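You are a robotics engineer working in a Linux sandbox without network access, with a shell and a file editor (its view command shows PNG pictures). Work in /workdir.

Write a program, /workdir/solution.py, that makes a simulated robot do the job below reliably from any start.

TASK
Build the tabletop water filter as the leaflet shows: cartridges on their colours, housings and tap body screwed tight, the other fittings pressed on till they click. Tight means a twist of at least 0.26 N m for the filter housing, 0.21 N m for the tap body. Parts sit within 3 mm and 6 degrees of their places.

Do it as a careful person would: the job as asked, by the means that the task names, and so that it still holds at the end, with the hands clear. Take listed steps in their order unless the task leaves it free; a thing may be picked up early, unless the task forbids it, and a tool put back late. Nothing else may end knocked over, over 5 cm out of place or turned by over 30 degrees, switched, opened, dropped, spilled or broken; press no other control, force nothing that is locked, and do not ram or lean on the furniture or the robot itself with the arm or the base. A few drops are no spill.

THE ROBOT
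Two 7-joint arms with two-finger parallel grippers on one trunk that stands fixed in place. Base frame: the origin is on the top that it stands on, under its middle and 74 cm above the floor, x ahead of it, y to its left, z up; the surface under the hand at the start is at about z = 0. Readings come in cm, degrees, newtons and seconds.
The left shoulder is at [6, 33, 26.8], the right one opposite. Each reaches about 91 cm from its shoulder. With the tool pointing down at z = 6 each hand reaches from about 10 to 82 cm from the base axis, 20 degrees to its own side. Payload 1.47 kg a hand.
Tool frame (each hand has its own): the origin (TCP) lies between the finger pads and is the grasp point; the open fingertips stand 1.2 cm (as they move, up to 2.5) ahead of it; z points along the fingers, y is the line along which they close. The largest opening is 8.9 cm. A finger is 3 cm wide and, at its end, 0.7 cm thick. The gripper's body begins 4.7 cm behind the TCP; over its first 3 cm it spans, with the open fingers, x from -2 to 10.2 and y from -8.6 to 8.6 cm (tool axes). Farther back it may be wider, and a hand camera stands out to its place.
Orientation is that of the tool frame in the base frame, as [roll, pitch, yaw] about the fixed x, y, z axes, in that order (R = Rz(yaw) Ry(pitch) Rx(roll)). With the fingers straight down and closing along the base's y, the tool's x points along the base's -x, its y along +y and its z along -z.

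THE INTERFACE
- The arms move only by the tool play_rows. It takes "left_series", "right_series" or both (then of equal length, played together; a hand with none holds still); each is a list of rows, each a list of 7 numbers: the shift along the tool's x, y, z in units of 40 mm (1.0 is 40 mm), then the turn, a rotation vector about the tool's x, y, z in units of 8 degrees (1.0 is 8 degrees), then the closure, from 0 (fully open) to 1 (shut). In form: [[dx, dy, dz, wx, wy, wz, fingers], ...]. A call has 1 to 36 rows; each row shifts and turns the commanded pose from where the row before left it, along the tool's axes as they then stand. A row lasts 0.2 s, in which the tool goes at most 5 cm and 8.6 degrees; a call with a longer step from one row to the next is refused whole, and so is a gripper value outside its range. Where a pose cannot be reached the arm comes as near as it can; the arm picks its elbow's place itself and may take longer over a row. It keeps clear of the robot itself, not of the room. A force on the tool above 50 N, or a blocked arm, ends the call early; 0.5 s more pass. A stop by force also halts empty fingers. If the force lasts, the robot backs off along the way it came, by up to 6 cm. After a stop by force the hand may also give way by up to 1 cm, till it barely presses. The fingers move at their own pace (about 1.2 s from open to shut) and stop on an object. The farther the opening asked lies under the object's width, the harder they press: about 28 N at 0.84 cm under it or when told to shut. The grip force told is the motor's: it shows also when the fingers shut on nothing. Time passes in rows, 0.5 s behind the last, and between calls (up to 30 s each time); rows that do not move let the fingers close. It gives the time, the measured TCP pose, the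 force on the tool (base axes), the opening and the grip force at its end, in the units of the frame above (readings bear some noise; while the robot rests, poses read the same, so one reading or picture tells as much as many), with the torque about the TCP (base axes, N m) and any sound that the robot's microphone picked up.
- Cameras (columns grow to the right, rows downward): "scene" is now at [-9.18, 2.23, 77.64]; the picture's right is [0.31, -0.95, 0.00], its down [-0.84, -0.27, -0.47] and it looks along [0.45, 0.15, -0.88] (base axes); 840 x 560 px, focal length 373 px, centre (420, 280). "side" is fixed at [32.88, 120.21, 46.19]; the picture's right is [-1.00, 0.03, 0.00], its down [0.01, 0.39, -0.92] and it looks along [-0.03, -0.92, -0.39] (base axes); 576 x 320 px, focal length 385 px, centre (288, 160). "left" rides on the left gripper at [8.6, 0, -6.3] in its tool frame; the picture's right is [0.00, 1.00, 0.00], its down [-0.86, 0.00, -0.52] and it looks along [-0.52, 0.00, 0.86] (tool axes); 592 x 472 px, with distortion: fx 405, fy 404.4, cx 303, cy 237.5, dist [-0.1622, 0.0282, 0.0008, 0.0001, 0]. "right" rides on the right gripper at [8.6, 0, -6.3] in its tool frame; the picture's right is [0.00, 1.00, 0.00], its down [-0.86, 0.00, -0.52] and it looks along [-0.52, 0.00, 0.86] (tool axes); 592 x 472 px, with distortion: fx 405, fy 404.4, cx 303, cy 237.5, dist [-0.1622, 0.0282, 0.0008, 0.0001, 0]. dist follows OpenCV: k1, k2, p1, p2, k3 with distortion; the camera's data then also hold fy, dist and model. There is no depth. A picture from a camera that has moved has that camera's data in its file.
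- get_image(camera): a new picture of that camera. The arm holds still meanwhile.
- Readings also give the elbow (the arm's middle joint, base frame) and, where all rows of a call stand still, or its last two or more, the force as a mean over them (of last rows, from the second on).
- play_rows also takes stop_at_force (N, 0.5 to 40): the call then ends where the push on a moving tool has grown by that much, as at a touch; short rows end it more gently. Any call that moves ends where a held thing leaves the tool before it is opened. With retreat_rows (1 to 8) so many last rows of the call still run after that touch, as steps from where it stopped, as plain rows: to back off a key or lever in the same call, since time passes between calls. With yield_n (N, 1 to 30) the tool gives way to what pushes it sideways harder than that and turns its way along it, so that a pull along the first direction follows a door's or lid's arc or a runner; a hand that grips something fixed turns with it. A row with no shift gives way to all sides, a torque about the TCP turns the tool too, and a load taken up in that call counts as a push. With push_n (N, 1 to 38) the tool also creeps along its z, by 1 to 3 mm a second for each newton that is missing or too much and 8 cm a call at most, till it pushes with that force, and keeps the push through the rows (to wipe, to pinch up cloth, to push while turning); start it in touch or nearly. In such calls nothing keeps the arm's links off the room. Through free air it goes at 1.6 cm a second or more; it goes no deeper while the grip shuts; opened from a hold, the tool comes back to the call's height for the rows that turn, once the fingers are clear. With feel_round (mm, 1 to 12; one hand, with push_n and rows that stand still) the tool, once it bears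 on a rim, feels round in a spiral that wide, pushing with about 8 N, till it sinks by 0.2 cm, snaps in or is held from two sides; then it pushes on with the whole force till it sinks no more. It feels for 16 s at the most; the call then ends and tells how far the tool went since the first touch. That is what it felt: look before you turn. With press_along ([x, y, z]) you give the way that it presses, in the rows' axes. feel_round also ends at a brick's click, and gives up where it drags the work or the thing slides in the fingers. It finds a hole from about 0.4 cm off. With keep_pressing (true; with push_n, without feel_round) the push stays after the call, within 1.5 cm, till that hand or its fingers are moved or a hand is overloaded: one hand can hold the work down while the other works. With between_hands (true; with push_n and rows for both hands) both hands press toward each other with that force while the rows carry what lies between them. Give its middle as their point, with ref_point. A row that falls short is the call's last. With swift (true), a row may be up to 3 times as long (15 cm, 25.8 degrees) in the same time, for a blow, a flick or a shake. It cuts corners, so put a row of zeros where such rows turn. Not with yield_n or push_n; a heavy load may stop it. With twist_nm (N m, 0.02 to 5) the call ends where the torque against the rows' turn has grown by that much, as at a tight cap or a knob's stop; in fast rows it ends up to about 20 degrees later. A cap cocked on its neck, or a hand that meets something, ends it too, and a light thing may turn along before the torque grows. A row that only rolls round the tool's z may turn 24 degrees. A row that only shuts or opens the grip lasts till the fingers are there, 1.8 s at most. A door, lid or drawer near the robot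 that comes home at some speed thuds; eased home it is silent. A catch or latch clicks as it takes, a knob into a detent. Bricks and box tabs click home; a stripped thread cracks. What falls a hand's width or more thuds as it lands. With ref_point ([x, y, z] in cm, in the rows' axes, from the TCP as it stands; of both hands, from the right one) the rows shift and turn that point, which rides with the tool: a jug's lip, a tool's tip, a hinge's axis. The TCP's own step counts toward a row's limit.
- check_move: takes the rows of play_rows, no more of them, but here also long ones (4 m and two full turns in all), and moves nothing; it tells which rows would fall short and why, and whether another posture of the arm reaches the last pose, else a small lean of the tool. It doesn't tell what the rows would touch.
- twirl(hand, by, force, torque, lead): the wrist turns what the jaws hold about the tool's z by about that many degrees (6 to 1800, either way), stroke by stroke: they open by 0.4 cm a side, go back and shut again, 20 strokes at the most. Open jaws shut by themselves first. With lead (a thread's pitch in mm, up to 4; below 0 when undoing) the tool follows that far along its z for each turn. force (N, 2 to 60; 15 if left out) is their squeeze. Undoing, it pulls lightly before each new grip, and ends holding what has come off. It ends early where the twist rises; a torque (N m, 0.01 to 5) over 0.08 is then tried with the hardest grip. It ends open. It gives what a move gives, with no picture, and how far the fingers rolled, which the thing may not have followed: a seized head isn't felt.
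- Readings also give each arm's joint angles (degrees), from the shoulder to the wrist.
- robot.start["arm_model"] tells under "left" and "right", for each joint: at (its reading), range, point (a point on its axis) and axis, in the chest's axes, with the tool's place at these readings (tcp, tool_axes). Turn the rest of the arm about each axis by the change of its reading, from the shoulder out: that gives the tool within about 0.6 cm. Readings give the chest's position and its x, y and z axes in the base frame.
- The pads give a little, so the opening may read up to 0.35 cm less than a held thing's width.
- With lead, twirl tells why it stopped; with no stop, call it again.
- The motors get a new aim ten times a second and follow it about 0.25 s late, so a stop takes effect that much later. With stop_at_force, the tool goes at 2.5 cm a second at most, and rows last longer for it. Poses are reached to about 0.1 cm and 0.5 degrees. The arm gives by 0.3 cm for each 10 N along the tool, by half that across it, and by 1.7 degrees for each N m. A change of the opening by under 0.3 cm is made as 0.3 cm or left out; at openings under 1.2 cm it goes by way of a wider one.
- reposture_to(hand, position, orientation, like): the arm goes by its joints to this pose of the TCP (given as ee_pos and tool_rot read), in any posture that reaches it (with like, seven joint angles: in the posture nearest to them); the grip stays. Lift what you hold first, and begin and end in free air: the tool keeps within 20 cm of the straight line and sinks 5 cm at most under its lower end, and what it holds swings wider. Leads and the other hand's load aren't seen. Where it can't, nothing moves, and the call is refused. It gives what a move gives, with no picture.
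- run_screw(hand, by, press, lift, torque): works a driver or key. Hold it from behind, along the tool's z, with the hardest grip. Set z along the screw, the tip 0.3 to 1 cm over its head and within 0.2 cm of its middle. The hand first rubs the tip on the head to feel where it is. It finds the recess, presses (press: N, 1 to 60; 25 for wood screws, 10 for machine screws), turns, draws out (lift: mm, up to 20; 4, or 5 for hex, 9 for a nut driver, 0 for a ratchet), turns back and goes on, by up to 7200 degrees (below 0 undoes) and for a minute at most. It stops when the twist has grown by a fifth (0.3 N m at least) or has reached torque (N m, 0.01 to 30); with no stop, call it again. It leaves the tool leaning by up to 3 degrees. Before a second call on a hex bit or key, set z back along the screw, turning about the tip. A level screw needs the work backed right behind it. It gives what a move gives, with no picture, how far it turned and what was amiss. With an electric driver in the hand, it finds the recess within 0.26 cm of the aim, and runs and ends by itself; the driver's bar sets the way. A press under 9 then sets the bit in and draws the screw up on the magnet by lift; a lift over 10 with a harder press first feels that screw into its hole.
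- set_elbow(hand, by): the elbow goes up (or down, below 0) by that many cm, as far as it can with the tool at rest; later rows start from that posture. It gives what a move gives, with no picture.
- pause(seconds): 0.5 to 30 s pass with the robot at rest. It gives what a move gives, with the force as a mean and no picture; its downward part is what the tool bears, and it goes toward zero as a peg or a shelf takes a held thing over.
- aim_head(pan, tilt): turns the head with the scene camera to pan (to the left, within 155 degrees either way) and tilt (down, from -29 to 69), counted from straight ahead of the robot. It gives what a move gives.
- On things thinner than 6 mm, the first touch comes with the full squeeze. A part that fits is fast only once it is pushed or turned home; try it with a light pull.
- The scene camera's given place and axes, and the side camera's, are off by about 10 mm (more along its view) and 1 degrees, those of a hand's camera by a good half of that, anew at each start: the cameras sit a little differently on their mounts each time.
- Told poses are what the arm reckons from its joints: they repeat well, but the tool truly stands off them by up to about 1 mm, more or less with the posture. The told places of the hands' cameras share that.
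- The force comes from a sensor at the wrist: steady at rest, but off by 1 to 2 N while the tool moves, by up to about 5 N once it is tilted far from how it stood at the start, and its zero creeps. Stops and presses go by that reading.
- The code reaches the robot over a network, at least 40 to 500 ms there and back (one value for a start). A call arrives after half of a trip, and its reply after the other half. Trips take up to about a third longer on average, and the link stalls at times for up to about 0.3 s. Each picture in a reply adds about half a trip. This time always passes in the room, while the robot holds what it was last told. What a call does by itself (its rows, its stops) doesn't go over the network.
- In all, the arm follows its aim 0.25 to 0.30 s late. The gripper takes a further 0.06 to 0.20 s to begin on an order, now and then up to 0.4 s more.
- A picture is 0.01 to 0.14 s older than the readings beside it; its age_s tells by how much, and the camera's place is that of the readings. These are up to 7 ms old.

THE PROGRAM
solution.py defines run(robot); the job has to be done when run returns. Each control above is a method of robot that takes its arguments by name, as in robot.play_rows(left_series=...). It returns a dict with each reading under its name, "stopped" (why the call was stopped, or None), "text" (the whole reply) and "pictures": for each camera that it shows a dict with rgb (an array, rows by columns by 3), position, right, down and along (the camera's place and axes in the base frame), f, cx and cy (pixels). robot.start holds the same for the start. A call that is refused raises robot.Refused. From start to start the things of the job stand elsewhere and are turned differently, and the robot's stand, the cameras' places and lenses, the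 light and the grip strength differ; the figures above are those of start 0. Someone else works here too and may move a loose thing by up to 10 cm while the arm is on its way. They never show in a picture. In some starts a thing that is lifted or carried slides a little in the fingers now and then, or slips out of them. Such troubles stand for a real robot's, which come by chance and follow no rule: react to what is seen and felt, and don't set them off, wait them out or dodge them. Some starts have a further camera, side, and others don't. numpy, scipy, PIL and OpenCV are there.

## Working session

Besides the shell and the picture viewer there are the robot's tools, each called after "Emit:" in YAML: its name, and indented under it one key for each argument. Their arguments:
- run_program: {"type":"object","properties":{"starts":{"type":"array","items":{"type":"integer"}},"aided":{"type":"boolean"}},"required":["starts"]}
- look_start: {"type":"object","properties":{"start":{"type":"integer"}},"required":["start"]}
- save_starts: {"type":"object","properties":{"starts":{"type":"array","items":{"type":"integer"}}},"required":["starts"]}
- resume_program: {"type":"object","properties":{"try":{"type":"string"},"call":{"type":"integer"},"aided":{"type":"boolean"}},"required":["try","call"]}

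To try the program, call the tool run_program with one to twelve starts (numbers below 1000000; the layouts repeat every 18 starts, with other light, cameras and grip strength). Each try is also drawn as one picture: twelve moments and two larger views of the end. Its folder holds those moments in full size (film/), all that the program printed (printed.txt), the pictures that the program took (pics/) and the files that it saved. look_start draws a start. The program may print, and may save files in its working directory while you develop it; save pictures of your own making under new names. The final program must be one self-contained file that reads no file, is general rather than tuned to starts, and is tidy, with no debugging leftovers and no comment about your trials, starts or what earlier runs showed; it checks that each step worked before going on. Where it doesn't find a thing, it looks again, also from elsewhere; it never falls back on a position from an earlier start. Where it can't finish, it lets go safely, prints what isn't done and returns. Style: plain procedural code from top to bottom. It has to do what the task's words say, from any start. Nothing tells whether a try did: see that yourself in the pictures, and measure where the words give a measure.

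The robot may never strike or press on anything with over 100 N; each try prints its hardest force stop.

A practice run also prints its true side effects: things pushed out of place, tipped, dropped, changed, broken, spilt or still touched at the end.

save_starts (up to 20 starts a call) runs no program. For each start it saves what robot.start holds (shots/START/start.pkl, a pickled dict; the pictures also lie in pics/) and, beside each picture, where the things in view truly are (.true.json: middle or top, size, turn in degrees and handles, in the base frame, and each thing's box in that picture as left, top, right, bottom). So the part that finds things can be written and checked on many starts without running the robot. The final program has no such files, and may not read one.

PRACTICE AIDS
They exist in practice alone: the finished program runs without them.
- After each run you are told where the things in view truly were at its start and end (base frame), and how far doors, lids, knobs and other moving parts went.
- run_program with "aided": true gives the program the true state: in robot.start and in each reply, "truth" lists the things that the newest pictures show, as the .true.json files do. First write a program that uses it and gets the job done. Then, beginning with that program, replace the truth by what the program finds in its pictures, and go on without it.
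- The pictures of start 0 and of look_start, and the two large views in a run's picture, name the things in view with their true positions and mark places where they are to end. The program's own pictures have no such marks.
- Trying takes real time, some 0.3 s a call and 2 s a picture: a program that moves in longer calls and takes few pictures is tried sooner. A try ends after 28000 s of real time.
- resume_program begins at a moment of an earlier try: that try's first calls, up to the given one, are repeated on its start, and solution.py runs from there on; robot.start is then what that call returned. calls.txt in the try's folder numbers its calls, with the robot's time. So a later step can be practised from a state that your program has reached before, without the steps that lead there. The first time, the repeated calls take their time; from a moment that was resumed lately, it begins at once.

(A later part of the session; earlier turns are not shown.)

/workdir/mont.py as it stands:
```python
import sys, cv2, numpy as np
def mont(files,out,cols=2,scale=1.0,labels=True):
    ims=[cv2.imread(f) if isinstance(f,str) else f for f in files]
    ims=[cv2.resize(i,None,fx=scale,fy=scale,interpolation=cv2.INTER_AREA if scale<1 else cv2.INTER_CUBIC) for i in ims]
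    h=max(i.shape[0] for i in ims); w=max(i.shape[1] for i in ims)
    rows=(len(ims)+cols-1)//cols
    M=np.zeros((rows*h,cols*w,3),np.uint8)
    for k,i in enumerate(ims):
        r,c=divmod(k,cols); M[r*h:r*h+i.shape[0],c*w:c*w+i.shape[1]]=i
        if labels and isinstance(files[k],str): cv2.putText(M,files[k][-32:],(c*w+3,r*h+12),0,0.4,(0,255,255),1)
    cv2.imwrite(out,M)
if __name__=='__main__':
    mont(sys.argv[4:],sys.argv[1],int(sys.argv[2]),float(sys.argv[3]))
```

```bash
cd /workdir; cat src/70_plan.py
```

```text
# ---------------------------------------------------------------- planning a move
# A way is a dict: hand, width of the hold, gap a side on the way in, grasp (the tool's pose in the thing's frame),
# goal (the thing's pose where it is let go) and final (whether that is its place in the filter).

ALL_ROUND = range(0, 360, 10)
CARTRIDGE = [((0,), (0, 0), 3.8, (6.4, 7.4), (5.5, 7.0, 4.0))]
ELBOW = [((90, 270), (0, 0), 1.8, (1.0, 1.8), (1.5, 2.0)), ((0, 180), (0, -0.5), 2.8, (1.0,), (1.9, 2.3))]
HOLDS = {  # yaws of the tool, middle and width of the hold, heights of the fingertips from above and from the side
    "ring": [((0, 180), (0, 2.4), 0.8, (0.1,), ())],
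    "yellow cartridge": CARTRIDGE, "black cartridge": CARTRIDGE, "green cartridge": CARTRIDGE,
    "housing": [((0,), (0, 0), 5.6, (7.0, 8.0), (6.0, 7.5, 4.5))],
    "drip well": [((0, 180), (0, 0), 5.6, (0.7,), ()), ((90, 270), (0, 0), 6.6, (0.7,), ())],
    "tap washer": [((0,), (0, 0), 3.8, (0.1,), ())],
    "mineral cartridge": [((0,), (0, 0), 3.2, (5.2, 6.2), (4.5, 6.0, 3.0))],
    "drip grid": [(range(0, 360, 15), (2.1, 0), 1.3, (1.5,), ())],
    "tap body": [((0,), (0, 0), 2.8, (2.9, 3.5), (2.5, 3.3))],
    "flow knob": [((0,), (0, 0), 2.8, (0.6, 1.1), (1.0,))],
    "gauge": [((0,), (0, 0), 4.0, (1.7, 2.2), (2.5,))],
    "orange elbow": ELBOW, "red elbow": ELBOW,
    "spout": [((0, 180), (0.7, 0), 1.2, (6.0,), ())],
}
SCREWED = {"housing": 0.26, "tap body": 0.21}  # the least twist, in N m
DROPPED = {"ring": 1.7, "tap washer": 0.65}  # how far above its place the fingertips have to stay
ENTRY = {"ring": 0, "yellow cartridge": 2.35, "black cartridge": 2.35, "green cartridge": 2.35, "housing": 0.9,
         "drip well": 0.5, "tap washer": 1.0, "drip grid": 1.45, "tap body": 0.95, "mineral cartridge": 1.3, "flow knob": 1.3,
         "gauge": 1.3, "orange elbow": 1.3, "red elbow": 1.3, "spout": 1.3}  # how far above its seat a thing may meet it
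FROM_ABOVE, FROM_ASIDE = (0, 15, -15, 30, -30), (45, -45, 60, -60, 70, -70, 35, -35)
EMPTY = dict.fromkeys(("tight", "near", "roomy"), np.zeros(MAP_SHAPE, np.float32))


def grasps(kind, tilts):
    """The ways to hold a thing with the tool tilted off its axis."""
    found = []
    for yaws, centre, width, tips, sides in HOLDS[kind]:
        for tilt in tilts:
            sin, cos = abs(np.sin(np.radians(tilt))), abs(np.cos(np.radians(tilt)))
            if abs(tilt) <= 30:
                places = [(rank + abs(tilt) / 4, 0.75 * (tilt != 0), tip + 1.5 * sin) for rank, tip in enumerate(tips)]
            else:
                dips = (0.6, 0.45) if kind.endswith("elbow") else (min(width / 2 - 0.35, 2.0), 0.8)
                places = [(rank + 3 * shallow, dip - 1.5 * cos, height)
                          for rank, height in enumerate(sides) for shallow, dip in enumerate(dips)]
            for cost, past, height in places:
                pose = pointing_down((np.sign(tilt) * past, 0, height), 0, tilt) @ shift(0, 0, -fingertip(width))
                found += [{"cost": cost, "width": width, "tips": height, "grasp": placed(*centre, 0, yaw) @ pose} for yaw in yaws]
    return found


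def end_grasps(kind):
    """The ways to hold a short thing that lies on its side between its two ends."""
    length = SHAPES[kind]["points"][:, 2].max()
    across = shift(0, 0, length / 2) @ turn((1, 0, 0), 90)
    return [{"cost": 2 * abs(aside) - 3 * dip, "width": length,
             "grasp": turn(UP, spin) @ across @ turn(UP, flip) @ shift(aside, 0, dip - fingertip(length))}
            for spin, flip, dip, aside in product(spins(kind)[:1] if kind in ROUND else ALL_ROUND, (0, 180), (0.55, 0.2), (0, 0.5, -0.5, 1, -1))
            if length < 7]


def spins(kind):
    return ALL_ROUND if kind in ROUND else (0,)


def crowding(pose, width, gap, room, own):
    """A cost for how close the gripper comes to things as it opens by gap a side; None where it would touch one."""
    if lean(pose) > 76 or abs(pose[2, 1]) > 0.55:
        return None
    fingers, rest = (carry(pose, np.vstack(pair)) for pair in zip(gripper_points(width), gripper_points(width + 2 * gap)))
    if headroom(room["tight"], fingers) < 0.07 or min(headroom(room["near"], rest), headroom(own, rest)) < 0.3:
        return None
    return 2.0 * sum((headroom(room["near"], fingers) < 0, headroom(room["roomy"], fingers) < 0,
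                      headroom(room["roomy"], rest) < 1))


def own_map(kind, pose):
    heights = np.zeros(MAP_SHAPE, np.float32)
    stamp(heights, SHAPES[kind], pose)
    return widened(heights, 0.5)


def parked_robot(hand):
    """Balls round the mast and the other arm at its park."""
    return np.vstack([MAST, standing_balls(OTHER[hand], S[OTHER[hand]]["parked"])])


def posture(hand, pose, width, room):
    """Joint angles that put the tool at the pose, clear of the robot and the room; or None."""
    angles, place, home = S[hand]["parked"].copy(), polar(hand, pose), polar(hand, park_pose(hand))
    if place[1] > 84:
        return None
    angles[0] += np.sign(S[hand]["axes"][0][2]) * (place[0] - home[0])
    for part in (0.5, 1):
        angles = solve(hand, angles, from_polar(hand, [place[0], *(home + part * (place - home))[1:5], 0]), 12)
        if angles is None:
            return None
    angles[6] = wrap(angles[6] + turn_vector(inverse(forward(hand, angles)[0]) @ pose)[2] * roll_sense(hand))
    if abs(angles[6]) > ROLL_LIMIT:
        return None
    return follow(hand, angles, [pose], hand_points(width)[::3], parked_robot(hand), room["widest"])


def strain(hand, pose):
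    """A cost for the wrist being very far from the shoulder or very near, for leaning, and for a wound-up roll."""
    *_, lean_x, lean_y, yaw = polar(hand, pose)
    reach = np.linalg.norm((pose[:3, 3] - 24 * pose[:3, 2] - S[hand]["points"][1])[:2])
    return (max(reach - 62, 0) / 3 + max(27 - reach, 0) / 1.5 + reach / 40
            + (yaw / 110) ** 2 + max(lean_y, 0) / 25 + abs(lean_x) / 30)


def ways_to_take(kind, pose, holds, room, banned):
    """The ways in which a hand can take a thing with one of the holds, spun where it is round; the best first."""
    own, ways, tried = own_map(kind, pose), [], list(banned)
    for hold in holds:
        for spin in spins(kind):
            grasp = turn(UP, spin) @ hold["grasp"]
            at = pose @ grasp
            for rank, gap in enumerate((0.8, 0.5, 0.3)):
                cost = crowding(at, hold["width"], gap, room, own)
                if cost is not None:
                    cost += hold["cost"] + 2 * rank + 8 * abs(at[2, 1]) + lean(at) ** 2 / 1200
                    ways += [{**hold, "hand": hand, "gap": gap, "spin": spin, "grasp": grasp, "cost": cost + strain(hand, at)}
                             for hand in ([hold["hand"]] if "hand" in hold else HANDS)]
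                    break
    for way in sorted(ways, key=lambda way: way["cost"]):
        at = pose @ way["grasp"]
        if any(hand == way["hand"] and np.linalg.norm(at[:3, 3] - other[:3, 3]) < 1.2
               and np.linalg.norm(turn_vector(inverse(at) @ other)) < 22 for hand, other in tried):
            continue
        if all(posture(way["hand"], raised(at, up), way["width"] + 2 * way["gap"], room) is not None for up in (0, 5)):
            tried.append((way["hand"], at))
            yield way


def release_pose(kind, goal, way):
    """Where a thing is let go: above the goal if the fingertips need that to stay clear."""
    tips = carry(goal @ way["grasp"], gripper_points(way["width"])[0])[:, 2].min()
    floor = goal[2, 3] + DROPPED.get(kind, 0.12) if way["final"] else 0.12
    return raised(goal, max(floor - tips, 0))


def ways_to_put(kind, goal, way, yaws, room):
    """The way, with each of the goal's yaws in which its hand can leave the thing there; the best first."""
    own, options = own_map(kind, goal), []
    swing = 30 if way["final"] and kind in SCREWED else 0
    for yaw in yaws:
        pose = placed(*goal[:3, 3], yaw) @ shift(*-goal[:3, 3]) @ goal
        release = release_pose(kind, pose, way)
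        costs = [crowding(release @ turn(UP, part) @ way["grasp"], way["width"], 0.3, room, own)
                 for part in range(-swing, swing + 1, 10)]
        if None not in costs:
            options.append((np.mean(costs) + strain(way["hand"], release @ way["grasp"]), yaw, pose, release))
    for cost, _, pose, release in sorted(options, key=lambda option: option[:2]):
        angles = posture(way["hand"], release @ way["grasp"], way["width"], room)
        if angles is not None and abs(angles[6]) + swing < ROLL_LIMIT:
            yield {**way, "goal": pose, "cost": way["cost"] + cost}


def endings(kind, goal, room):
    """The holds, each with its hand, with which a thing can be put in its place."""
    holds = []
    for hold in grasps(kind, (0,) if kind in SCREWED else FROM_ABOVE):
        for hand in HANDS:
            holds += islice(ways_to_put(kind, goal, {**hold, "hand": hand, "final": True}, spins(kind), room), 1)
    return holds


def free_spots(kind, hand, near, room):
    """Bare places on the table that the hand reaches well, and its fellow too if it can be; the best first."""
    bare = (S["bare"] & (room["exact"][::2, ::2] < 0.1)).astype(np.uint8)
    free, spots = cv2.distanceTransform(bare, cv2.DIST_L2, 5)[::4, ::4] / 2, GROUND[::4, ::4]
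    cost = np.linalg.norm(spots - near, axis=2) / 15 + np.maximum(9 - free, 0) + np.maximum(np.abs(spots[..., 0] - 32) - 14, 0) / 2
    for who, weight in ((hand, 1), (OTHER[hand], 0.3)):
        distance = np.linalg.norm((spots - S[who]["points"][1])[..., :2], axis=2)
        cost += weight * (np.maximum(distance - 58, 0) / 3 + np.maximum(28 - distance, 0) / 2)
    cost[free < max(SHAPES[kind]["radius"] + 0.5, 4)] = np.inf
    while np.isfinite(cost.min()):
        best = np.unravel_index(cost.argmin(), cost.shape)
        yield spots[best]
        cost[np.linalg.norm(spots - spots[best], axis=2) < 9] = np.inf


def ways_aside(kind, rest, way, near, room):
    """The way, with goals at free spots where the thing rests in the given pose."""
    for spot in islice(free_spots(kind, way["hand"], near, room), 5):
        yield from islice(ways_to_put(kind, shift(*spot) @ rest, {**way, "final": False}, range(0, 360, 40), room), 4)


def hover_pose(kind, pose, way):
    """The tool's pose for a close look at a thing before it is gripped: with the fingertips clear above it."""
    top = carry(pose, SHAPES[kind]["points"])[:, 2].max()
    tips = carry(pose @ way["grasp"], gripper_points(way["width"])[0])[:, 2].min()
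    return raised(pose @ way["grasp"], max(top + 1.5 - tips, 3.5))


def hover_height(kind, way):
    """How far above its goal a thing is held for a look at both."""
    return 2.5 if not way["final"] else 11 if kind == "housing" else ENTRY[kind] + 2.2


def has_route(kind, pose, way, room):
    """Whether the arm finds a way from its park to the thing, and with the thing to the goal."""
    hand, at, others = way["hand"], pose @ way["grasp"], parked_robot(way["hand"])
    points, end = hand_points(way["width"] + 2 * way["gap"]), release_pose(kind, way["goal"], way) @ way["grasp"]
    there = route(hand, park_pose(hand), S[hand]["parked"], hover_pose(kind, pose, way), points, room, others)
    load = hand_points(way["width"], carry(inverse(way["grasp"]), SHAPES[kind]["points"][::3]))
    height = hover_height(kind, way)
    there = there and route(hand, at, solve(hand, there[1], at, 12), raised(end, height), load, room, others)
    return there and route(hand, raised(end, 7), solve(hand, there[1], raised(end, 7), 12), park_pose(hand), points, room, others)


def standing_grasps(kind, tilts):
    """The holds with which a thing can be stood on the table."""
    return [{**hold, "cost": hold["cost"] + lean(hold["grasp"]) ** 2 / 1200} for hold in grasps(kind, tilts)
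            if crowding(shift(20, 0, 0.1) @ hold["grasp"], hold["width"], 0.3, EMPTY, EMPTY["near"]) is not None]


def next_move(kind, pose, ends, room, banned, depth):
    """A move after which depth more take the thing to its place with one of the endings; or None."""
    if depth == 0:
        ways = ({**way, "goal": way["goal"] @ turn(UP, -way["spin"])}
                for way in islice(ways_to_take(kind, pose, ends if upright(pose) else [], room, banned), 8))
        return next((way for way in ways if has_route(kind, pose, way, room)), None)
    here = middle(SHAPES[kind], pose)
    choices = [(STANDING, standing_grasps(kind, FROM_ABOVE if upright(pose) else FROM_ASIDE))]
    if depth > 1 and not upright(pose):
        level = shift(-here[0], -here[1], -lowest(kind, pose)) @ pose
        choices.insert(0, (level, grasps(kind, FROM_ASIDE + (90, -90, 110, -110, 135, -135)) + end_grasps(kind)))
    for rest, holds in choices if kind != "spout" else []:
        for way in islice(ways_to_take(kind, pose, holds, room, banned), 8):
            moves = ways_aside(kind, rest, way, (here + ends[0]["goal"][:3, 3]) / 2 * (1, 1, 0), room)
            for move in islice((move for move in moves if next_move(kind, move["goal"], ends, room, [], depth - 1)), 2):
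                if has_route(kind, pose, move, room):
                    return move
    return None


def plan(thing, goal, banned):
    """The next move of a thing: to its place if a hand can do that, or else to a free spot to be gripped anew."""
    kind, room = thing["kind"], map_room(others_than(thing))
    ends = endings(kind, goal, room)
    if not ends:
        raise Trouble("no hand reaches its place")
    for depth in range(3):
        way = next_move(kind, thing["pose"], ends, room, banned, depth)
        if way:
            return way
    raise Trouble("no hand finds a way to take it")
```

```bash
cd /workdir; cat src/80_handle.py src/90_job.py; cat x/full.py; cat dev.py build.py
```

```text
# ---------------------------------------------------------------- taking a thing

def set_grip(hand, width):
    S[hand]["grip"] = width
    command("play_rows", **{hand + "_series": rows_through(np.eye(4), [np.eye(4)], width)})


def rise(hand, height):
    go(hand, line(tool(hand), raised(tool(hand), height)))


def lower(hand, aim, newtons, slow=1.0):
    """Goes over the aim and down to it, slowly on the last stretch, till a touch; returns how far it stays above it."""
    height = max(tool(hand)[2, 3] - aim[2, 3], 0)
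    over, near = raised(aim, height), raised(aim, min(slow, height))
    play(hand, line(tool(hand), over) + line(over, near, 0.5) + line(near, aim, 0.2), stop_at_force=newtons)
    return tool(hand)[2, 3] - aim[2, 3]


def holds_it(way):
    return max(way["width"] - (0.75 if way["width"] < 1 else 0.45), 0.1) < opening(way["hand"]) < way["width"] + 0.35


def take(thing, way):
    """Looks at a thing from just above it, and grips it."""
    hand, kind, grasp, others = way["hand"], thing["kind"], way["grasp"], others_than(thing)
    park(OTHER[hand])
    S[hand]["grip"] = way["width"] + 2 * way["gap"]
    top = carry(thing["pose"], SHAPES[kind]["points"])[:, 2].max()
    tips = carry(thing["pose"] @ grasp, gripper_points(way["width"])[0])[:, 2].min()
    travel(hand, raised(thing["pose"] @ grasp, max(top + 1.5 - tips, 3.5)))
    view = look(hand)
    quality, pose = best_variant(kind, thing["pose"], [view], others, (20, 10, 5, 3), 0.3, 4)
    pose = settle(kind, at_rest(kind, pose), [view], others, (3, 2), 0.03, 0.3)[0]
    note("see", kind, quality, inverse(thing["pose"]) @ pose, view=view, pose=pose)
    if quality < FAIR - 0.05 * S["searches"]:
        raise Lost("the %s is not where it was" % kind)
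    change, thing["pose"] = inverse(thing["pose"]) @ pose, pose
    S["room"] = map_room(others)
    if (np.linalg.norm(change[:3, 3]) > 2 or np.linalg.norm(turn_vector(change)) > 15
            or crowding(raised(pose @ grasp, 0.1), way["width"], way["gap"] - 0.15, S["room"], own_map(kind, pose)) is None):
        raise Moved("the %s lies differently" % kind)
    beyond = 0.25 if kind == "ring" else 0
    short = lower(hand, raised(pose @ grasp, -beyond), 6, 0.6) - beyond
    note("down", kind, short, inverse(pose @ grasp) @ tool(hand), S["reading"]["stopped"])
    if short > (0.15 if kind in DROPPED else 0.4):
        raise Trouble("the fingers met something beside the %s" % kind)
    held = inverse(grasp) @ inverse(pose) @ raised(pose, -short)
    set_grip(hand, 0)
    note("grip", kind, opening(hand), S["reading"][hand + "_gripper_force"])
    if not holds_it(way):
        raise Trouble("the fingers did not get the %s" % kind)
    hold(hand, kind, held)


def hold(hand, kind, held):
    """Keeps the pose of a thing in the tool's frame."""
    S[hand]["held"], S[hand]["load"] = held, carry(held, SHAPES[kind]["points"][::3])


def find_in_hand(view, kind, way):
    """Finds how the thing sits in the fingers; returns whether it has slid."""
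    hand, form, sights = way["hand"], SHAPES[kind], [(view, open_part(view))]
    pads, pose = tool(hand) @ shift(0, 0, fingertip(way["width"]) - 1), tool(hand) @ S[hand]["held"]
    soft = 5 if kind == "ring" else 1
    slack = [0.25, 0.05 * soft, 0.08, 0.7 * soft, 4, 3]
    best, quality, _ = refine(sights, form, pose, pads, slack, (14, 8, 4, 2, 2))
    slack[2], downs = 0.3, [-UP, pads[:3, 2]][:1 + (lean(pads) > 20)]
    slid = [refine(sights, form, shift(*down * far) @ pads @ turn((0, 1, 0), angle) @ inverse(pads) @ pose, pads, slack, (12, 5))
            for down in downs for far in (0.4, 0.9, 1.4) for angle in (0, -8, 8, -16, 16)]
    other, other_quality, _ = refine(sights, form, max(slid, key=lambda fit: fit[1])[0], pads, slack, (4, 2, 2))
    note("held", kind, quality, inverse(pads) @ best @ inverse(pose) @ pads, "|", other_quality, inverse(pads) @ other @ inverse(pose) @ pads, view=view, pose=other if other_quality > 1.15 * quality + 0.02 else best)
    if other_quality > 1.15 * quality + 0.02:
        best = other
    hold(hand, kind, inverse(tool(hand)) @ best)
    change = inverse(pose) @ best
    return np.linalg.norm(change[:3, 3]) > 0.5 or np.linalg.norm(turn_vector(change)) > 5


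def find_base(view, way):
    """Fits the base anew, and moves the way's goal and all that is mounted with it."""
    base, form = S["base"]["pose"], SHAPES["base"]
    sights = [(view, open_part(view, hiders(view, "base", base, S["things"])))]
    pose, quality, _ = refine(sights, form, base, shift(*way["goal"][:3, 3]), [0.3, 0.3, 0.1, 0.05, 0.05, 1], (10, 5, 3, 2))
    if quality < 0.4:
        wide = refine(sights, form, base, shift(*way["goal"][:3, 3]), [2, 2, 0.1, 0.05, 0.05, 6], (50, 30, 16, 8, 4, 2))
        pose, quality = wide[:2] if wide[1] > 1.3 * quality else (pose, quality)
    goal = pose @ inverse(base) @ way["goal"]
    note("base", "base", quality, inverse(way["goal"]) @ goal, view=view if quality < 0.45 else None, pose=pose)
    way["goal"] = goal
    for thing in S["things"]:
        if thing is S["base"] or thing.get("mounted"):
            thing["pose"] = pose @ inverse(base) @ thing["pose"]


# ---------------------------------------------------------------- putting it down

ENTRY = {"ring": 0, "yellow cartridge": 2.35, "black cartridge": 2.35, "green cartridge": 2.35, "housing": 0.9,
         "drip well": 0.5, "tap washer": 1.0, "drip grid": 1.45, "tap body": 0.95}  # where a thing may first meet its seat
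PRESSED = ("mineral cartridge", "flow knob", "gauge", "orange elbow", "red elbow", "spout")


def aim_of(kind, way):
    """The tool's pose for letting the thing go."""
    way["grasp"] = inverse(S[way["hand"]]["held"])
    return release_pose(kind, way["goal"], way) @ way["grasp"]


def bring(thing, way, height):
    """Carries the thing to that height over its goal, and there sees where exactly both are."""
    hand, kind = way["hand"], thing["kind"]
    for _ in range(3):
        travel(hand, raised(aim_of(kind, way), height))
        if not sight(thing, way):
            return
        if crowding(aim_of(kind, way), way["width"], 0.2, S["room"], EMPTY["near"]) is None:
            raise Trouble("the %s has slid in the fingers" % kind)


def sight(thing, way):
    """Takes a picture of the held thing over its goal; returns whether it has slid."""
    hand = way["hand"]
    if opening(hand) < way["width"] / 8:
        raise Lost("the %s has slipped out" % thing["kind"])
    view = look(hand)
    slid = find_in_hand(view, thing["kind"], way)
    thing["pose"] = tool(hand) @ S[hand]["held"]
    if way["final"]:
        find_base(view, way)
    return slid


def let_go(thing, way):
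    hand = way["hand"]
    thing["pose"] = at_rest(thing["kind"], tool(hand) @ S[hand]["held"])
    S[hand]["load"] = None
    set_grip(hand, max(opening(hand), way["width"]) + 0.6)
    rise(hand, 7)


def set_down(thing, way):
    """Leaves the thing at a free spot."""
    bring(thing, way, 2.5)
    short = lower(way["hand"], raised(aim_of(thing["kind"], way), -0.4), 4) - 0.4
    note("set", thing["kind"], short)
    if short > 0.5:
        raise Trouble("the spot for the %s is not free" % thing["kind"])
    let_go(thing, way)


def feel(hand):
    """Feels round on a rim till the held thing sinks in."""
    down = -tool(hand)[2, :3]
    command("play_rows", **{hand + "_series": rows_through(np.eye(4), [np.eye(4)] * 3, 0)},
            push_n=8, feel_round=4, press_along=down.tolist())
    note("feel", said(), force(hand))
    play(hand, [raised(tool(hand), 0.2)])


def insert(thing, way):
    """Brings the thing onto its seat, as far as it goes without force."""
    hand, kind = way["hand"], thing["kind"]
    entry = ENTRY.get(kind, 1.3)
    beyond = 0 if kind in DROPPED else 0.3
    if kind == "housing":
        bring(thing, way, 11)
        if lower(hand, raised(aim_of(kind, way), entry + 2), 5, 0) > 0.5 or sight(thing, way):
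            raise Trouble("the housing does not go over its cartridge")
    else:
        bring(thing, way, entry + 2.2)
    aim = aim_of(kind, way)
    short = lower(hand, raised(aim, -beyond), 4, entry + beyond + 0.3) - beyond
    note("touch", kind, short, tool(hand)[:2, 3] - aim[:2, 3], said(), force(hand))
    limit = entry + 0.35 if kind in SCREWED else max(0.3, min(entry - 0.5, 0.7))
    if short > limit and kind not in SCREWED and kind != "ring":
        feel(hand)
        short = lower(hand, raised(tool(hand), aim[2, 3] - beyond - tool(hand)[2, 3]), 4, 3) - beyond
        note("felt", kind, short, tool(hand)[:2, 3] - aim[:2, 3])
    if short > limit:
        raise Trouble("the %s does not go onto its seat" % kind)


def press(thing, way):
    """Presses the thing on till it clicks."""
    hand = way["hand"]
    lower(hand, raised(tool(hand), -1.4), 22, 2)
    note("press", thing["kind"], tool(hand)[2, 3] - aim_of(thing["kind"], way)[2, 3], S["heard"], said(), force(hand))


def about(point, degrees):
    """The pose that turns about the upright through a point."""
    return placed(*point, degrees) @ shift(*-point)


def free_turn(hand, pose, width, sense):
    """How far the upright tool can turn from the pose, to the left (1) or to the right (-1), up to 270 degrees."""
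    roll = joints(hand)[6] + roll_sense(hand) * turn_vector(inverse(tool(hand)) @ pose)[2]
    for angle in range(10, 271, 10):
        if (abs(roll - roll_sense(hand) * sense * angle) > ROLL_LIMIT - 8
                or crowding(pose @ turn(UP, -sense * angle), width, 0.3, S["room"], EMPTY["near"]) is None):
            return angle - 10
    return 270


def screw(thing, way):
    """Screws the thing on, stroke by stroke, till it is tight."""
    hand, kind, width, axis = way["hand"], thing["kind"], way["width"], way["goal"][:3, 3]
    height, turned = axis[2] + way["tips"] + fingertip(width) + 0.1, 0
    while turned < 1700:
        start = tool(hand)
        span = max(free_turn(hand, pointing_down((*axis[:2], height), bearing(start[:3, 0])), width, -1), 20)
        stopped = play(hand, [about(axis, -angle) @ start for angle in np.linspace(0, span, int(span / 8.3) + 2)[1:]],
                       push_n=5, twist_nm=1.35 * SCREWED[kind])
        turned += (bearing(start[:3, 0]) - bearing(tool(hand)[:3, 0]) + 20) % 360 - 20
        note("stroke", kind, span, turned, tool(hand)[2, 3] - start[2, 3], force(hand), S["reading"][hand + "_torque"], said())
        if stopped:
            return
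        set_grip(hand, width + 0.7)
        upright_tool = pointing_down((*axis[:2], height), bearing(tool(hand)[:3, 0]))
        back = free_turn(hand, upright_tool, width, 1)
        count = int(back / 23.9) + 1
        rows = rows_through(tool(hand), line(tool(hand), upright_tool), width + 0.7)
        rows += [[0, 0, 0, 0, 0, -back / count / 8, rows[0][6]]] * count + [[0] * 6 + rows[0][6:], [0] * 6 + [1]]
        S[hand]["grip"] = 0
        command("play_rows", **{hand + "_series": rows})
    raise Trouble("the %s does not come tight" % kind)


def in_place(thing, way):
    """Whether a picture shows the thing in its place."""
    kind, view = thing["kind"], look(way["hand"])
    thing["pose"] = way["goal"]
    find_base(view, way)
    sights = [(view, open_part(view, hiders(view, kind, way["goal"], others_than(thing))))]
    pose, quality, _ = refine(sights, SHAPES[kind], way["goal"], way["goal"], [0.1, 0.1, 0.5, 2, 2, 8], (14, 8, 4, 2, 2))
    note("after", kind, quality, inverse(way["goal"]) @ pose, "true", true_rel(_TN.get(kind, kind), way["goal"]), view=view, pose=pose)
    thing["pose"] = way["goal"]
    return True


def fit(thing, way):
    """Puts the held thing in its place; returns whether it is there in the end."""
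    S["heard"] = ""
    insert(thing, way)
    if thing["kind"] in PRESSED:
        press(thing, way)
    if thing["kind"] in SCREWED:
        screw(thing, way)
    let_go(thing, way)
    return in_place(thing, way)

# ---------------------------------------------------------------- the job

def on_deck(at, height=0.0):
    return shift(*at, TOP - 0.05 + height)


STEPS = ([("ring", on_deck(at)) for at in SOCKETS.values()]
         + [(colour + " cartridge", on_deck(at)) for colour, at in SOCKETS.items()]
         + [("housing", on_deck(at, 0.45)) for at in SOCKETS.values()]
         + [("tap washer", on_deck(STUD)), ("drip well", on_deck(WELL_FRAME)), ("mineral cartridge", on_deck(STUBS["pink"])),
            ("drip grid", on_deck(WELL_FRAME, 0.35)), ("tap body", on_deck(STUD, 0.6)),
            ("flow knob", on_deck(STUBS["blue"])), ("orange elbow", on_deck(STUBS["orange"])),
            ("red elbow", on_deck(STUBS["red"])), ("gauge", on_deck(STUBS["grey"])), ("spout", on_deck(STUD, 5.6))])


def choose(kind, goal, banned):
    """A loose thing of the kind, and the way for its next move."""
    if not any(thing["kind"] == kind and not thing.get("mounted") for thing in S["things"]):
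        seek(kind)
    loose = [thing for thing in S["things"] if thing["kind"] == kind and not thing.get("mounted")]
    trouble = Trouble("it was not found")
    for thing in sorted(loose, key=lambda thing: not upright(thing["pose"])):
        try:
            return thing, plan(thing, goal, banned)
        except Trouble as error:
            trouble = error
    raise trouble


def free_hand(thing, way):
    """After a step that failed: leaves the hand empty and clear, with what it held standing at a free spot."""
    hand, kind = way["hand"], thing["kind"]
    if S[hand]["load"] is None:
        if opening(hand) < way["width"] + 0.4:
            set_grip(hand, way["width"] + 2 * way["gap"])
        rise(hand, 5)
        return
    rise(hand, 11 if kind == "housing" else 4)
    way["grasp"], rest = inverse(S[hand]["held"]), way["goal"]
    rest = shift(*-middle(SHAPES[kind], rest)[:2], -lowest(kind, rest)) @ rest
    for aside in islice(ways_aside(kind, rest, way, tool(hand)[:3, 3] * (1, 1, 0), S["room"]), 20):
        if free_way(hand, aim_of(kind, aside)):
            return set_down(thing, aside)
    raise Trouble("there is no free spot for it")


def mount(kind, place):
    """Puts a thing of the kind in its place on the base, by way of free spots where it has to be gripped anew."""
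    banned, S["searches"] = [], 0
    for _ in range(12):
        thing, way = choose(kind, S["base"]["pose"] @ place, banned)
        hand, at = way["hand"], thing["pose"] @ way["grasp"]
        note("PLAN", kind, hand, way["final"], lean(at), lean(way["goal"] @ way["grasp"]), way["width"], way["gap"], thing["pose"][:3, 3])
        S["room"] = map_room(S["things"])
        try:
            try:
                take(thing, way)
                if not way["final"]:
                    set_down(thing, way)
                elif fit(thing, way):
                    thing["mounted"] = True
                    return
            except Lost:
                raise
            except Moved as trouble:
                note("MOVED", trouble)
            except Trouble as trouble:
                note("TROUBLE", trouble, said())
                banned.append((hand, at))
                free_hand(thing, way)
        except Lost as trouble:
            note("LOST", trouble, said())
            last = thing["pose"] if S[hand]["load"] is None else tool(hand) @ S[hand]["held"]
            S["things"], S[hand]["load"] = others_than(thing), None
            seek(kind, hand, middle(SHAPES[kind], last))
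    raise Trouble("it did not go on in many tries")


def run(robot):
    S.clear()
    S.update(robot=robot, reading=robot.start, views=[], fine={}, heard="")
    learn_arms(robot.start)
    for hand in HANDS:
        S[hand]["parked"] = park_posture(hand)
    steps = list(STEPS)
    try:
        survey()
        while steps:
            mount(*steps[0])
            steps.pop(0)
    except (Trouble, robot.Refused) as trouble:
        print("Stopped (%s). Not done: %s." % (trouble, ", ".join(kind for kind, _ in steps)))
    S["room"] = map_room(S["things"])
    for hand in HANDS:
        park(hand)
def _start(robot):
    robot=_Rec(robot); S.clear(); S.update(robot=robot,reading=robot.start,views=[],fine={},heard='',searches=0)
    return robot
def _steps(which):
    for k in which:
        kind,loc=STEPS[k]; S['step']=k; save_state()
        try: mount(kind,loc)
        except Exception as e:
            note('ERROR',kind,repr(e),_tb.format_exc()[-400:] if not isinstance(e,Trouble) else '',said()); print('ERR',kind,repr(e)[:60])
            if any(S[h]['load'] is not None for h in HANDS): return
    S['room']=map_room(S['things'])
    for h in HANDS: park(h)
def run(robot):
    t0=_tm.time(); robot=_start(robot); learn_arms(robot.start)
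    for h in HANDS: S[h]['parked']=park_posture(h)
    survey(); note('things',[t['kind'][:5] for t in S['things']])
    _steps(WHICH.get(_ST,range(len(STEPS))))
    print(round(S['reading']['t']),round(_tm.time()-t0),round(_tm.process_time()))
WHICH={}

# ---- development recorder
import pickle as _pk, time as _tm, os as _os, traceback as _tb
_ST=int(_os.getcwd().split('start')[-1].split('_')[0]) if 'start' in _os.getcwd() else -1
class _Rec:
    def __init__(s, robot):
        s._r=robot; s.start=robot.start; s.Refused=robot.Refused; s.n=0; s.f=open('log.pkl','wb'); _pk.dump(('start',{},robot.start,0),s.f); s.t=_tm.process_time(); s.truth=None
    def __getattr__(s, name):
        def f(**kw):
            cpu=_tm.process_time()-s.t
            try: r=getattr(s._r,name)(**kw)
            except s.Refused as e:
                _pk.dump((name,kw,str(e),cpu),s.f); s.f.flush(); s.n+=1; s.t=_tm.process_time(); raise
            _pk.dump((name,kw,r,cpu),s.f); s.f.flush(); s.n+=1; s.t=_tm.process_time()
            if name=='get_image': s.truth=r.get('truth')
            return r
        return f
def _fmt(a):
    if isinstance(a,np.ndarray) and a.shape==(4,4): a=np.r_[a[:3,3],turn_vector(a)]
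    if isinstance(a,(np.ndarray,list,tuple)): return '['+' '.join(_fmt(x) for x in a)+']'
    if isinstance(a,(float,np.floating)): return ('%.2f'%a).replace('-0.00','0').replace('0.00','0') if abs(a)<10 else '%.1f'%a
    return str(a)
def note(*a,view=None,pose=None):
    n=getattr(S['robot'],'n',0)
    open('notes.txt','a').write('%d %.0f '%(n,S['reading']['t'])+' '.join(_fmt(x) for x in a)+'\n')
    if view is not None:
        q=project(view,before(view,pose),outline(view,SHAPES[a[1]],before(view,pose),400)[0]); im=view['image'][...,::-1].copy()
        for p in q: cv2.circle(im,tuple(np.round(p*8).astype(int)),3,(0,255,0),-1,cv2.LINE_AA,3)
        _os.makedirs('o',exist_ok=True); cv2.imwrite('o/%04d_%s.jpg'%(n,a[0]),cv2.rotate(im,cv2.ROTATE_180),[1,88])
def save_state():
    _pk.dump({k:v for k,v in S.items() if k not in('robot','views','room','reading')},open('state%04d.pkl'%S['robot'].n,'wb'))
def said():
    t=S['reading']['text']; return ' / '.join(l for l in t.split('\n') if not l.startswith(('left_','right_','chest','head','t:')))[:400]
def true_rel(name,goal):
    T=[t for t in S['robot'].truth or [] if t['name']==name]
    if not T: return None
    t=min(T,key=lambda t:np.linalg.norm(np.array(t['centre'][:2])-goal[:2,3])); return np.r_[np.array(t['centre'][:2])-goal[:2,3],t['foot_top_z'][0]-TOP,t['tilt'],t['yaw']]
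_TN={'housing':'filter housing','ring':'sealing ring','gauge':'pressure gauge'}
import sys,glob
src=''.join(open(f).read().rstrip('\n')+'\n\n' for f in sorted(glob.glob('/workdir/src/*.py'))).rstrip('\n')+'\n'
open('/workdir/core.py','w').write(src)
if len(sys.argv)>1: src+=open('/workdir/dev.py').read()+'\n'+open(sys.argv[1]).read()
if len(sys.argv)>1 or '--final' in sys.argv or True: open('/workdir/solution.py','w').write(src)
```

```bash
cd /workdir; cat t10.py t11.py dv.py mkw.py; ls runs; ls w; ls v | head -50
```

```text
from dv import *
import sys
core.note=lambda *a,**k:None
def world(st):
    S.clear(); S.update(pickle.load(open('/workdir/w/w%d.pkl'%st,'rb')))
    if st==0 and not any(t['kind']=='black cartridge' for t in S['things']): S['things'].append({'kind':'black cartridge','pose':placed(35.4,73.8,0)})
    for h in HANDS: S[h]['parked']=park_posture(h)
    return None,None,S['base']['pose']
def job(b,line):
    t0=time.process_time()
    for kind,loc in STEPS:
        c=[t for t in S['things'] if t['kind']==kind and not t.get('done')]; t=c[0]; line+=' |'+kind[:3]; t1=time.process_time()
        for k in range(4):
            try: w=plan(t,b@loc,[])
            except Trouble as e: line+=' FAIL(%s)'%str(e)[8:14]; break
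            T1,T2=t['pose']@w['grasp'],w['goal']@w['grasp']
            line+=' '+w['hand'][0]+('%.0f/%.0f'%(lean(T1),lean(T2)) if lean(T1)>2 or lean(T2)>2 else '')+('@%.0f'%bearing((inverse(b)@T2)[:3,0]) if w['final'] and kind.split()[-1] in('body','knob') else '')+('!' if w['gap']<.4 else '')
            t['pose']=w['goal']
            if w['final']: break
        else: line+=' LOOP'
        t['done']=True; t['pose']=b@loc
        if time.process_time()-t1>5: line+='[%.0fs]'%(time.process_time()-t1)
    print(line,'%.0fs'%(time.process_time()-t0),flush=True)
if __name__=='__main__':
  for st in map(int,sys.argv[1:]):
    L,V,b=world(st); job(b,'%d'%st)
def why(hand,pose,width,room):
    angles,place,home=S[hand]["parked"].copy(),polar(hand,pose),polar(hand,park_pose(hand))
    angles[0]+=np.sign(S[hand]["axes"][0][2])*(place[0]-home[0])
    for part in (.5,1):
        angles=solve(hand,angles,from_polar(hand,[place[0],*(home+part*(place-home))[1:5],0]),12)
        if angles is None: return 'noIK d%.0f'%place[1]
    angles[6]=wrap(angles[6]+turn_vector(inverse(forward(hand,angles)[0])@pose)[2]*roll_sense(hand))
    g,balls=self_gap(hand,angles,hand_points(width)[::3],parked_robot(hand))
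    return '%s m%.0f gap%.1f head%.1f'%(angles.round(),joint_margin(hand,angles),g,headroom(room['widest'],balls[12:,:3]-balls[12:,3:]*UP))
from t10 import *
from collections import Counter
def upto(st,kind):
    L,V,b=world(st)
    for k,loc in STEPS:
        t=[t for t in S['things'] if t['kind']==k and not t.get('done')][0]
        if k.startswith(kind): return b,t,b@loc
        t['done']=True; t['pose']=b@loc
if __name__=='__main__':
  for a in sys.argv[1:]:
    st,kind=a.split(':'); b,t,goal=upto(int(st),kind); kind=t['kind']; room=map_room(others_than(t)); p=t['pose']
    ends=endings(kind,goal,room); print('==',a,'at',middle(SHAPES[kind],p).round(1),'axis',p[:3,2].round(2),'goal',goal[:2,3].round(0),round(bearing(b[:3,0])))
    print(' ends',[(e['hand'][0],round(lean(e['grasp'])),e['width'],round(float(e['cost']),1)) for e in sorted(ends,key=lambda e:e['cost'])][:9])
    G=[g for g in grasps(kind,(0,15,-15))]; own=own_map(kind,goal)
    for tl in (0,15,-15):
        ok=[(s,goal@turn(UP,s)@g['grasp'],g) for g in grasps(kind,(tl,))[:4] for s in spins(kind)]; ok=[o for o in ok if crowding(release_pose(kind,goal,{'grasp':inverse(goal)@o[1],'width':o[2]['width'],'final':True})@inverse(goal)@o[1],o[2]['width'],.3,room,own) is not None]
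        print('  end tilt',tl,'free',sorted({round(bearing((inverse(b)@o[1])[:3,0])) for o in ok}))
        if len(ends)<3:
          for o in ok[::max(1,len(ok)//3)][:3]: print('      ',[why(h,o[1],o[2]['width'],room) for h in HANDS])
    if not ends: continue
    own=own_map(kind,p)
    for nm,hs in (('above',grasps(kind,FROM_ABOVE)),('aside',standing_grasps(kind,FROM_ASIDE)),('level',grasps(kind,(90,-90,110,-110,135,-135))+end_grasps(kind))):
        G=[(h,p@turn(UP,s)@h['grasp']) for h in hs for s in spins(kind)]; G=[g for g in G if lean(g[1])<76 and abs(g[1][2,1])<.55]
        if not G: continue
        ok=[g for g in G if crowding(g[1],g[0]['width'],.3,room,own) is not None]
        W=list(islice(ways_to_take(kind,p,hs,room,[]),40))
        print(' ',nm,len(G),'free',len(ok),'reach',Counter((w['hand'][0],round(lean(p@w['grasp']))) for w in W).most_common(5))
        if ok and not W: print('    ',[why(h,ok[0][1],ok[0][0]['width'],room) for h in HANDS])
# dev helpers on top of core
from core import *
import core,lg,pickle,time
from mont import mont
np.set_printoptions(precision=2,suppress=True,linewidth=170)
def setup(L):
    S.clear(); S.update(reading=L[0][2],views=[],fine={}); learn_arms(L[0][2]); V=[]
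    for h,p,r,t in lg.pics(L):
        if h in HANDS: S['reading']=r; v=make_view(h,p); v['truth']=t; V.append(v)
    S['views']=V; return V
def overlay(view,things,size=480,margin=25,gamma=.8,crop=True,text=None):
    Q=[project(view,before(view,p),outline(view,f,before(view,p),500)[0]) for f,p in things]; Q=np.vstack(Q+[np.zeros((0,2))])
    if crop and len(Q): lo=np.maximum(Q.min(0)-margin,0).astype(int); hi=np.minimum(Q.max(0)+margin,(WIDTH,HEIGHT)).astype(int)
    else: lo,hi=np.array([0,0]),np.array([WIDTH,HEIGHT])
    zoom=size/max(hi-lo)
    im=cv2.resize((255*(view['image'][lo[1]:hi[1],lo[0]:hi[0],::-1]/255.)**gamma).astype(np.uint8),None,fx=zoom,fy=zoom,interpolation=cv2.INTER_CUBIC)
    for q in Q: cv2.circle(im,tuple(np.round(((q-lo+.5)*zoom-.5)*8).astype(int)),5,(0,255,0),-1,cv2.LINE_AA,3)
    im=cv2.rotate(im,cv2.ROTATE_180)
    if text: cv2.putText(im,text,(3,14),0,.5,(0,255,255),1,cv2.LINE_AA)
    return im
def tbase(L):
    t=[t for t in L[0][2]['truth'] if t['name']=='filter base'][0]; return placed(*t['centre'][:2],0,t['yaw'])
def six(p): return np.r_[p[:3,3],turn_vector(p)]
def setup6(st):
    L=lg.load(6,st); V=setup(L); b,c=pickle.load(open('/workdir/c6.pkl','rb'))[st]
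    for h in HANDS: S[h].update(c[h])
    S['things']=[{'kind':'base','pose':b}]; return L,V,b
def mapimg(H,scale=12):
    im=cv2.applyColorMap(np.clip(np.sqrt(np.maximum(H,0)/scale)*255,0,255).astype(np.uint8),cv2.COLORMAP_TURBO)
    return np.ascontiguousarray(im[160:560,200:860][::-1,::-1])
import glob
def state(run,st,k=0):
    """restores S from the k-th saved state; returns the log and all views"""
    L=lg.load(run,st); V=setup(L); S.update(pickle.load(open(sorted(glob.glob('/workdir/runs/%03d_start%d/state*.pkl'%(run,st)))[k],'rb')))
    n=[i for i,r in enumerate(L) if r[0]=='get_image' and r[1]['camera'] in HANDS]
    for v,i in zip(V,n): v['n']=i
    return L,V
# replays the survey on logged views -> w/wST.pkl ; compares with the truth
from dv import *
import sys,os
os.makedirs('w',exist_ok=True)
NM={'filter housing':'housing','sealing ring':'ring','pressure gauge':'gauge','filter base':'base'}
for a in sys.argv[1:]:
    run,st=map(int,a.split(':')); L=lg.load(run,st); V=setup(L)[:16]; S['views']=[]; Q=list(V) if run!=6 else V[:11]+[None]+V[11:14]+[None]; t=time.process_time()
    def lk(hand):
        v=Q.pop(0)
        if v is None: return
        assert v['hand']==hand; S['views']=S['views']+[v]; return v
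    core.look=lk; core.travel=lambda *a:None; core.park=lambda *a:None; core.note=lambda *a,**k:None
    S['reading']=L[0][2]
    for h in HANDS: S[h]['parked']=park_posture(h)
    survey(); o=''
    for T in L[0][2].get('truth',[]):
        k=NM.get(T['name'],T['name']); c=[np.linalg.norm(middle(SHAPES[k],x['pose'])[:2]-T['centre'][:2]) for x in S['things'] if x['kind']==k]
        if not c or min(c)>.5: o+=' %s:%s'%(k,'%.1f'%min(c) if c else 'NONE')
    miss=[k for k,n in COUNTS.items() if sum(x['kind']==k for x in S['things'])<n]
    print(a,'missing',miss,o,'%.0fs'%(time.process_time()-t),flush=True)
    pickle.dump({k:v for k,v in S.items() if k not in('views','room','robot')},open('w/w%d.pkl'%st,'wb'))
002_start0
003_start0
004_start0
005_start16
005_start2
005_start6
005_start9
006_start0
006_start1
006_start10
006_start11
006_start2
006_start3
006_start4
006_start5
006_start6
006_start7
006_start8
006_start9
007_start1
007_start18
007_start4
007_start8
007_start9
008_start12
008_start13
008_start14
w0.pkl
w1.pkl
w10.pkl
w11.pkl
w12.pkl
w13.pkl
w14.pkl
w2.pkl
w3.pkl
w4.pkl
w5.pkl
w6.pkl
w7.pkl
w8.pkl
w9.pkl
a.png
```

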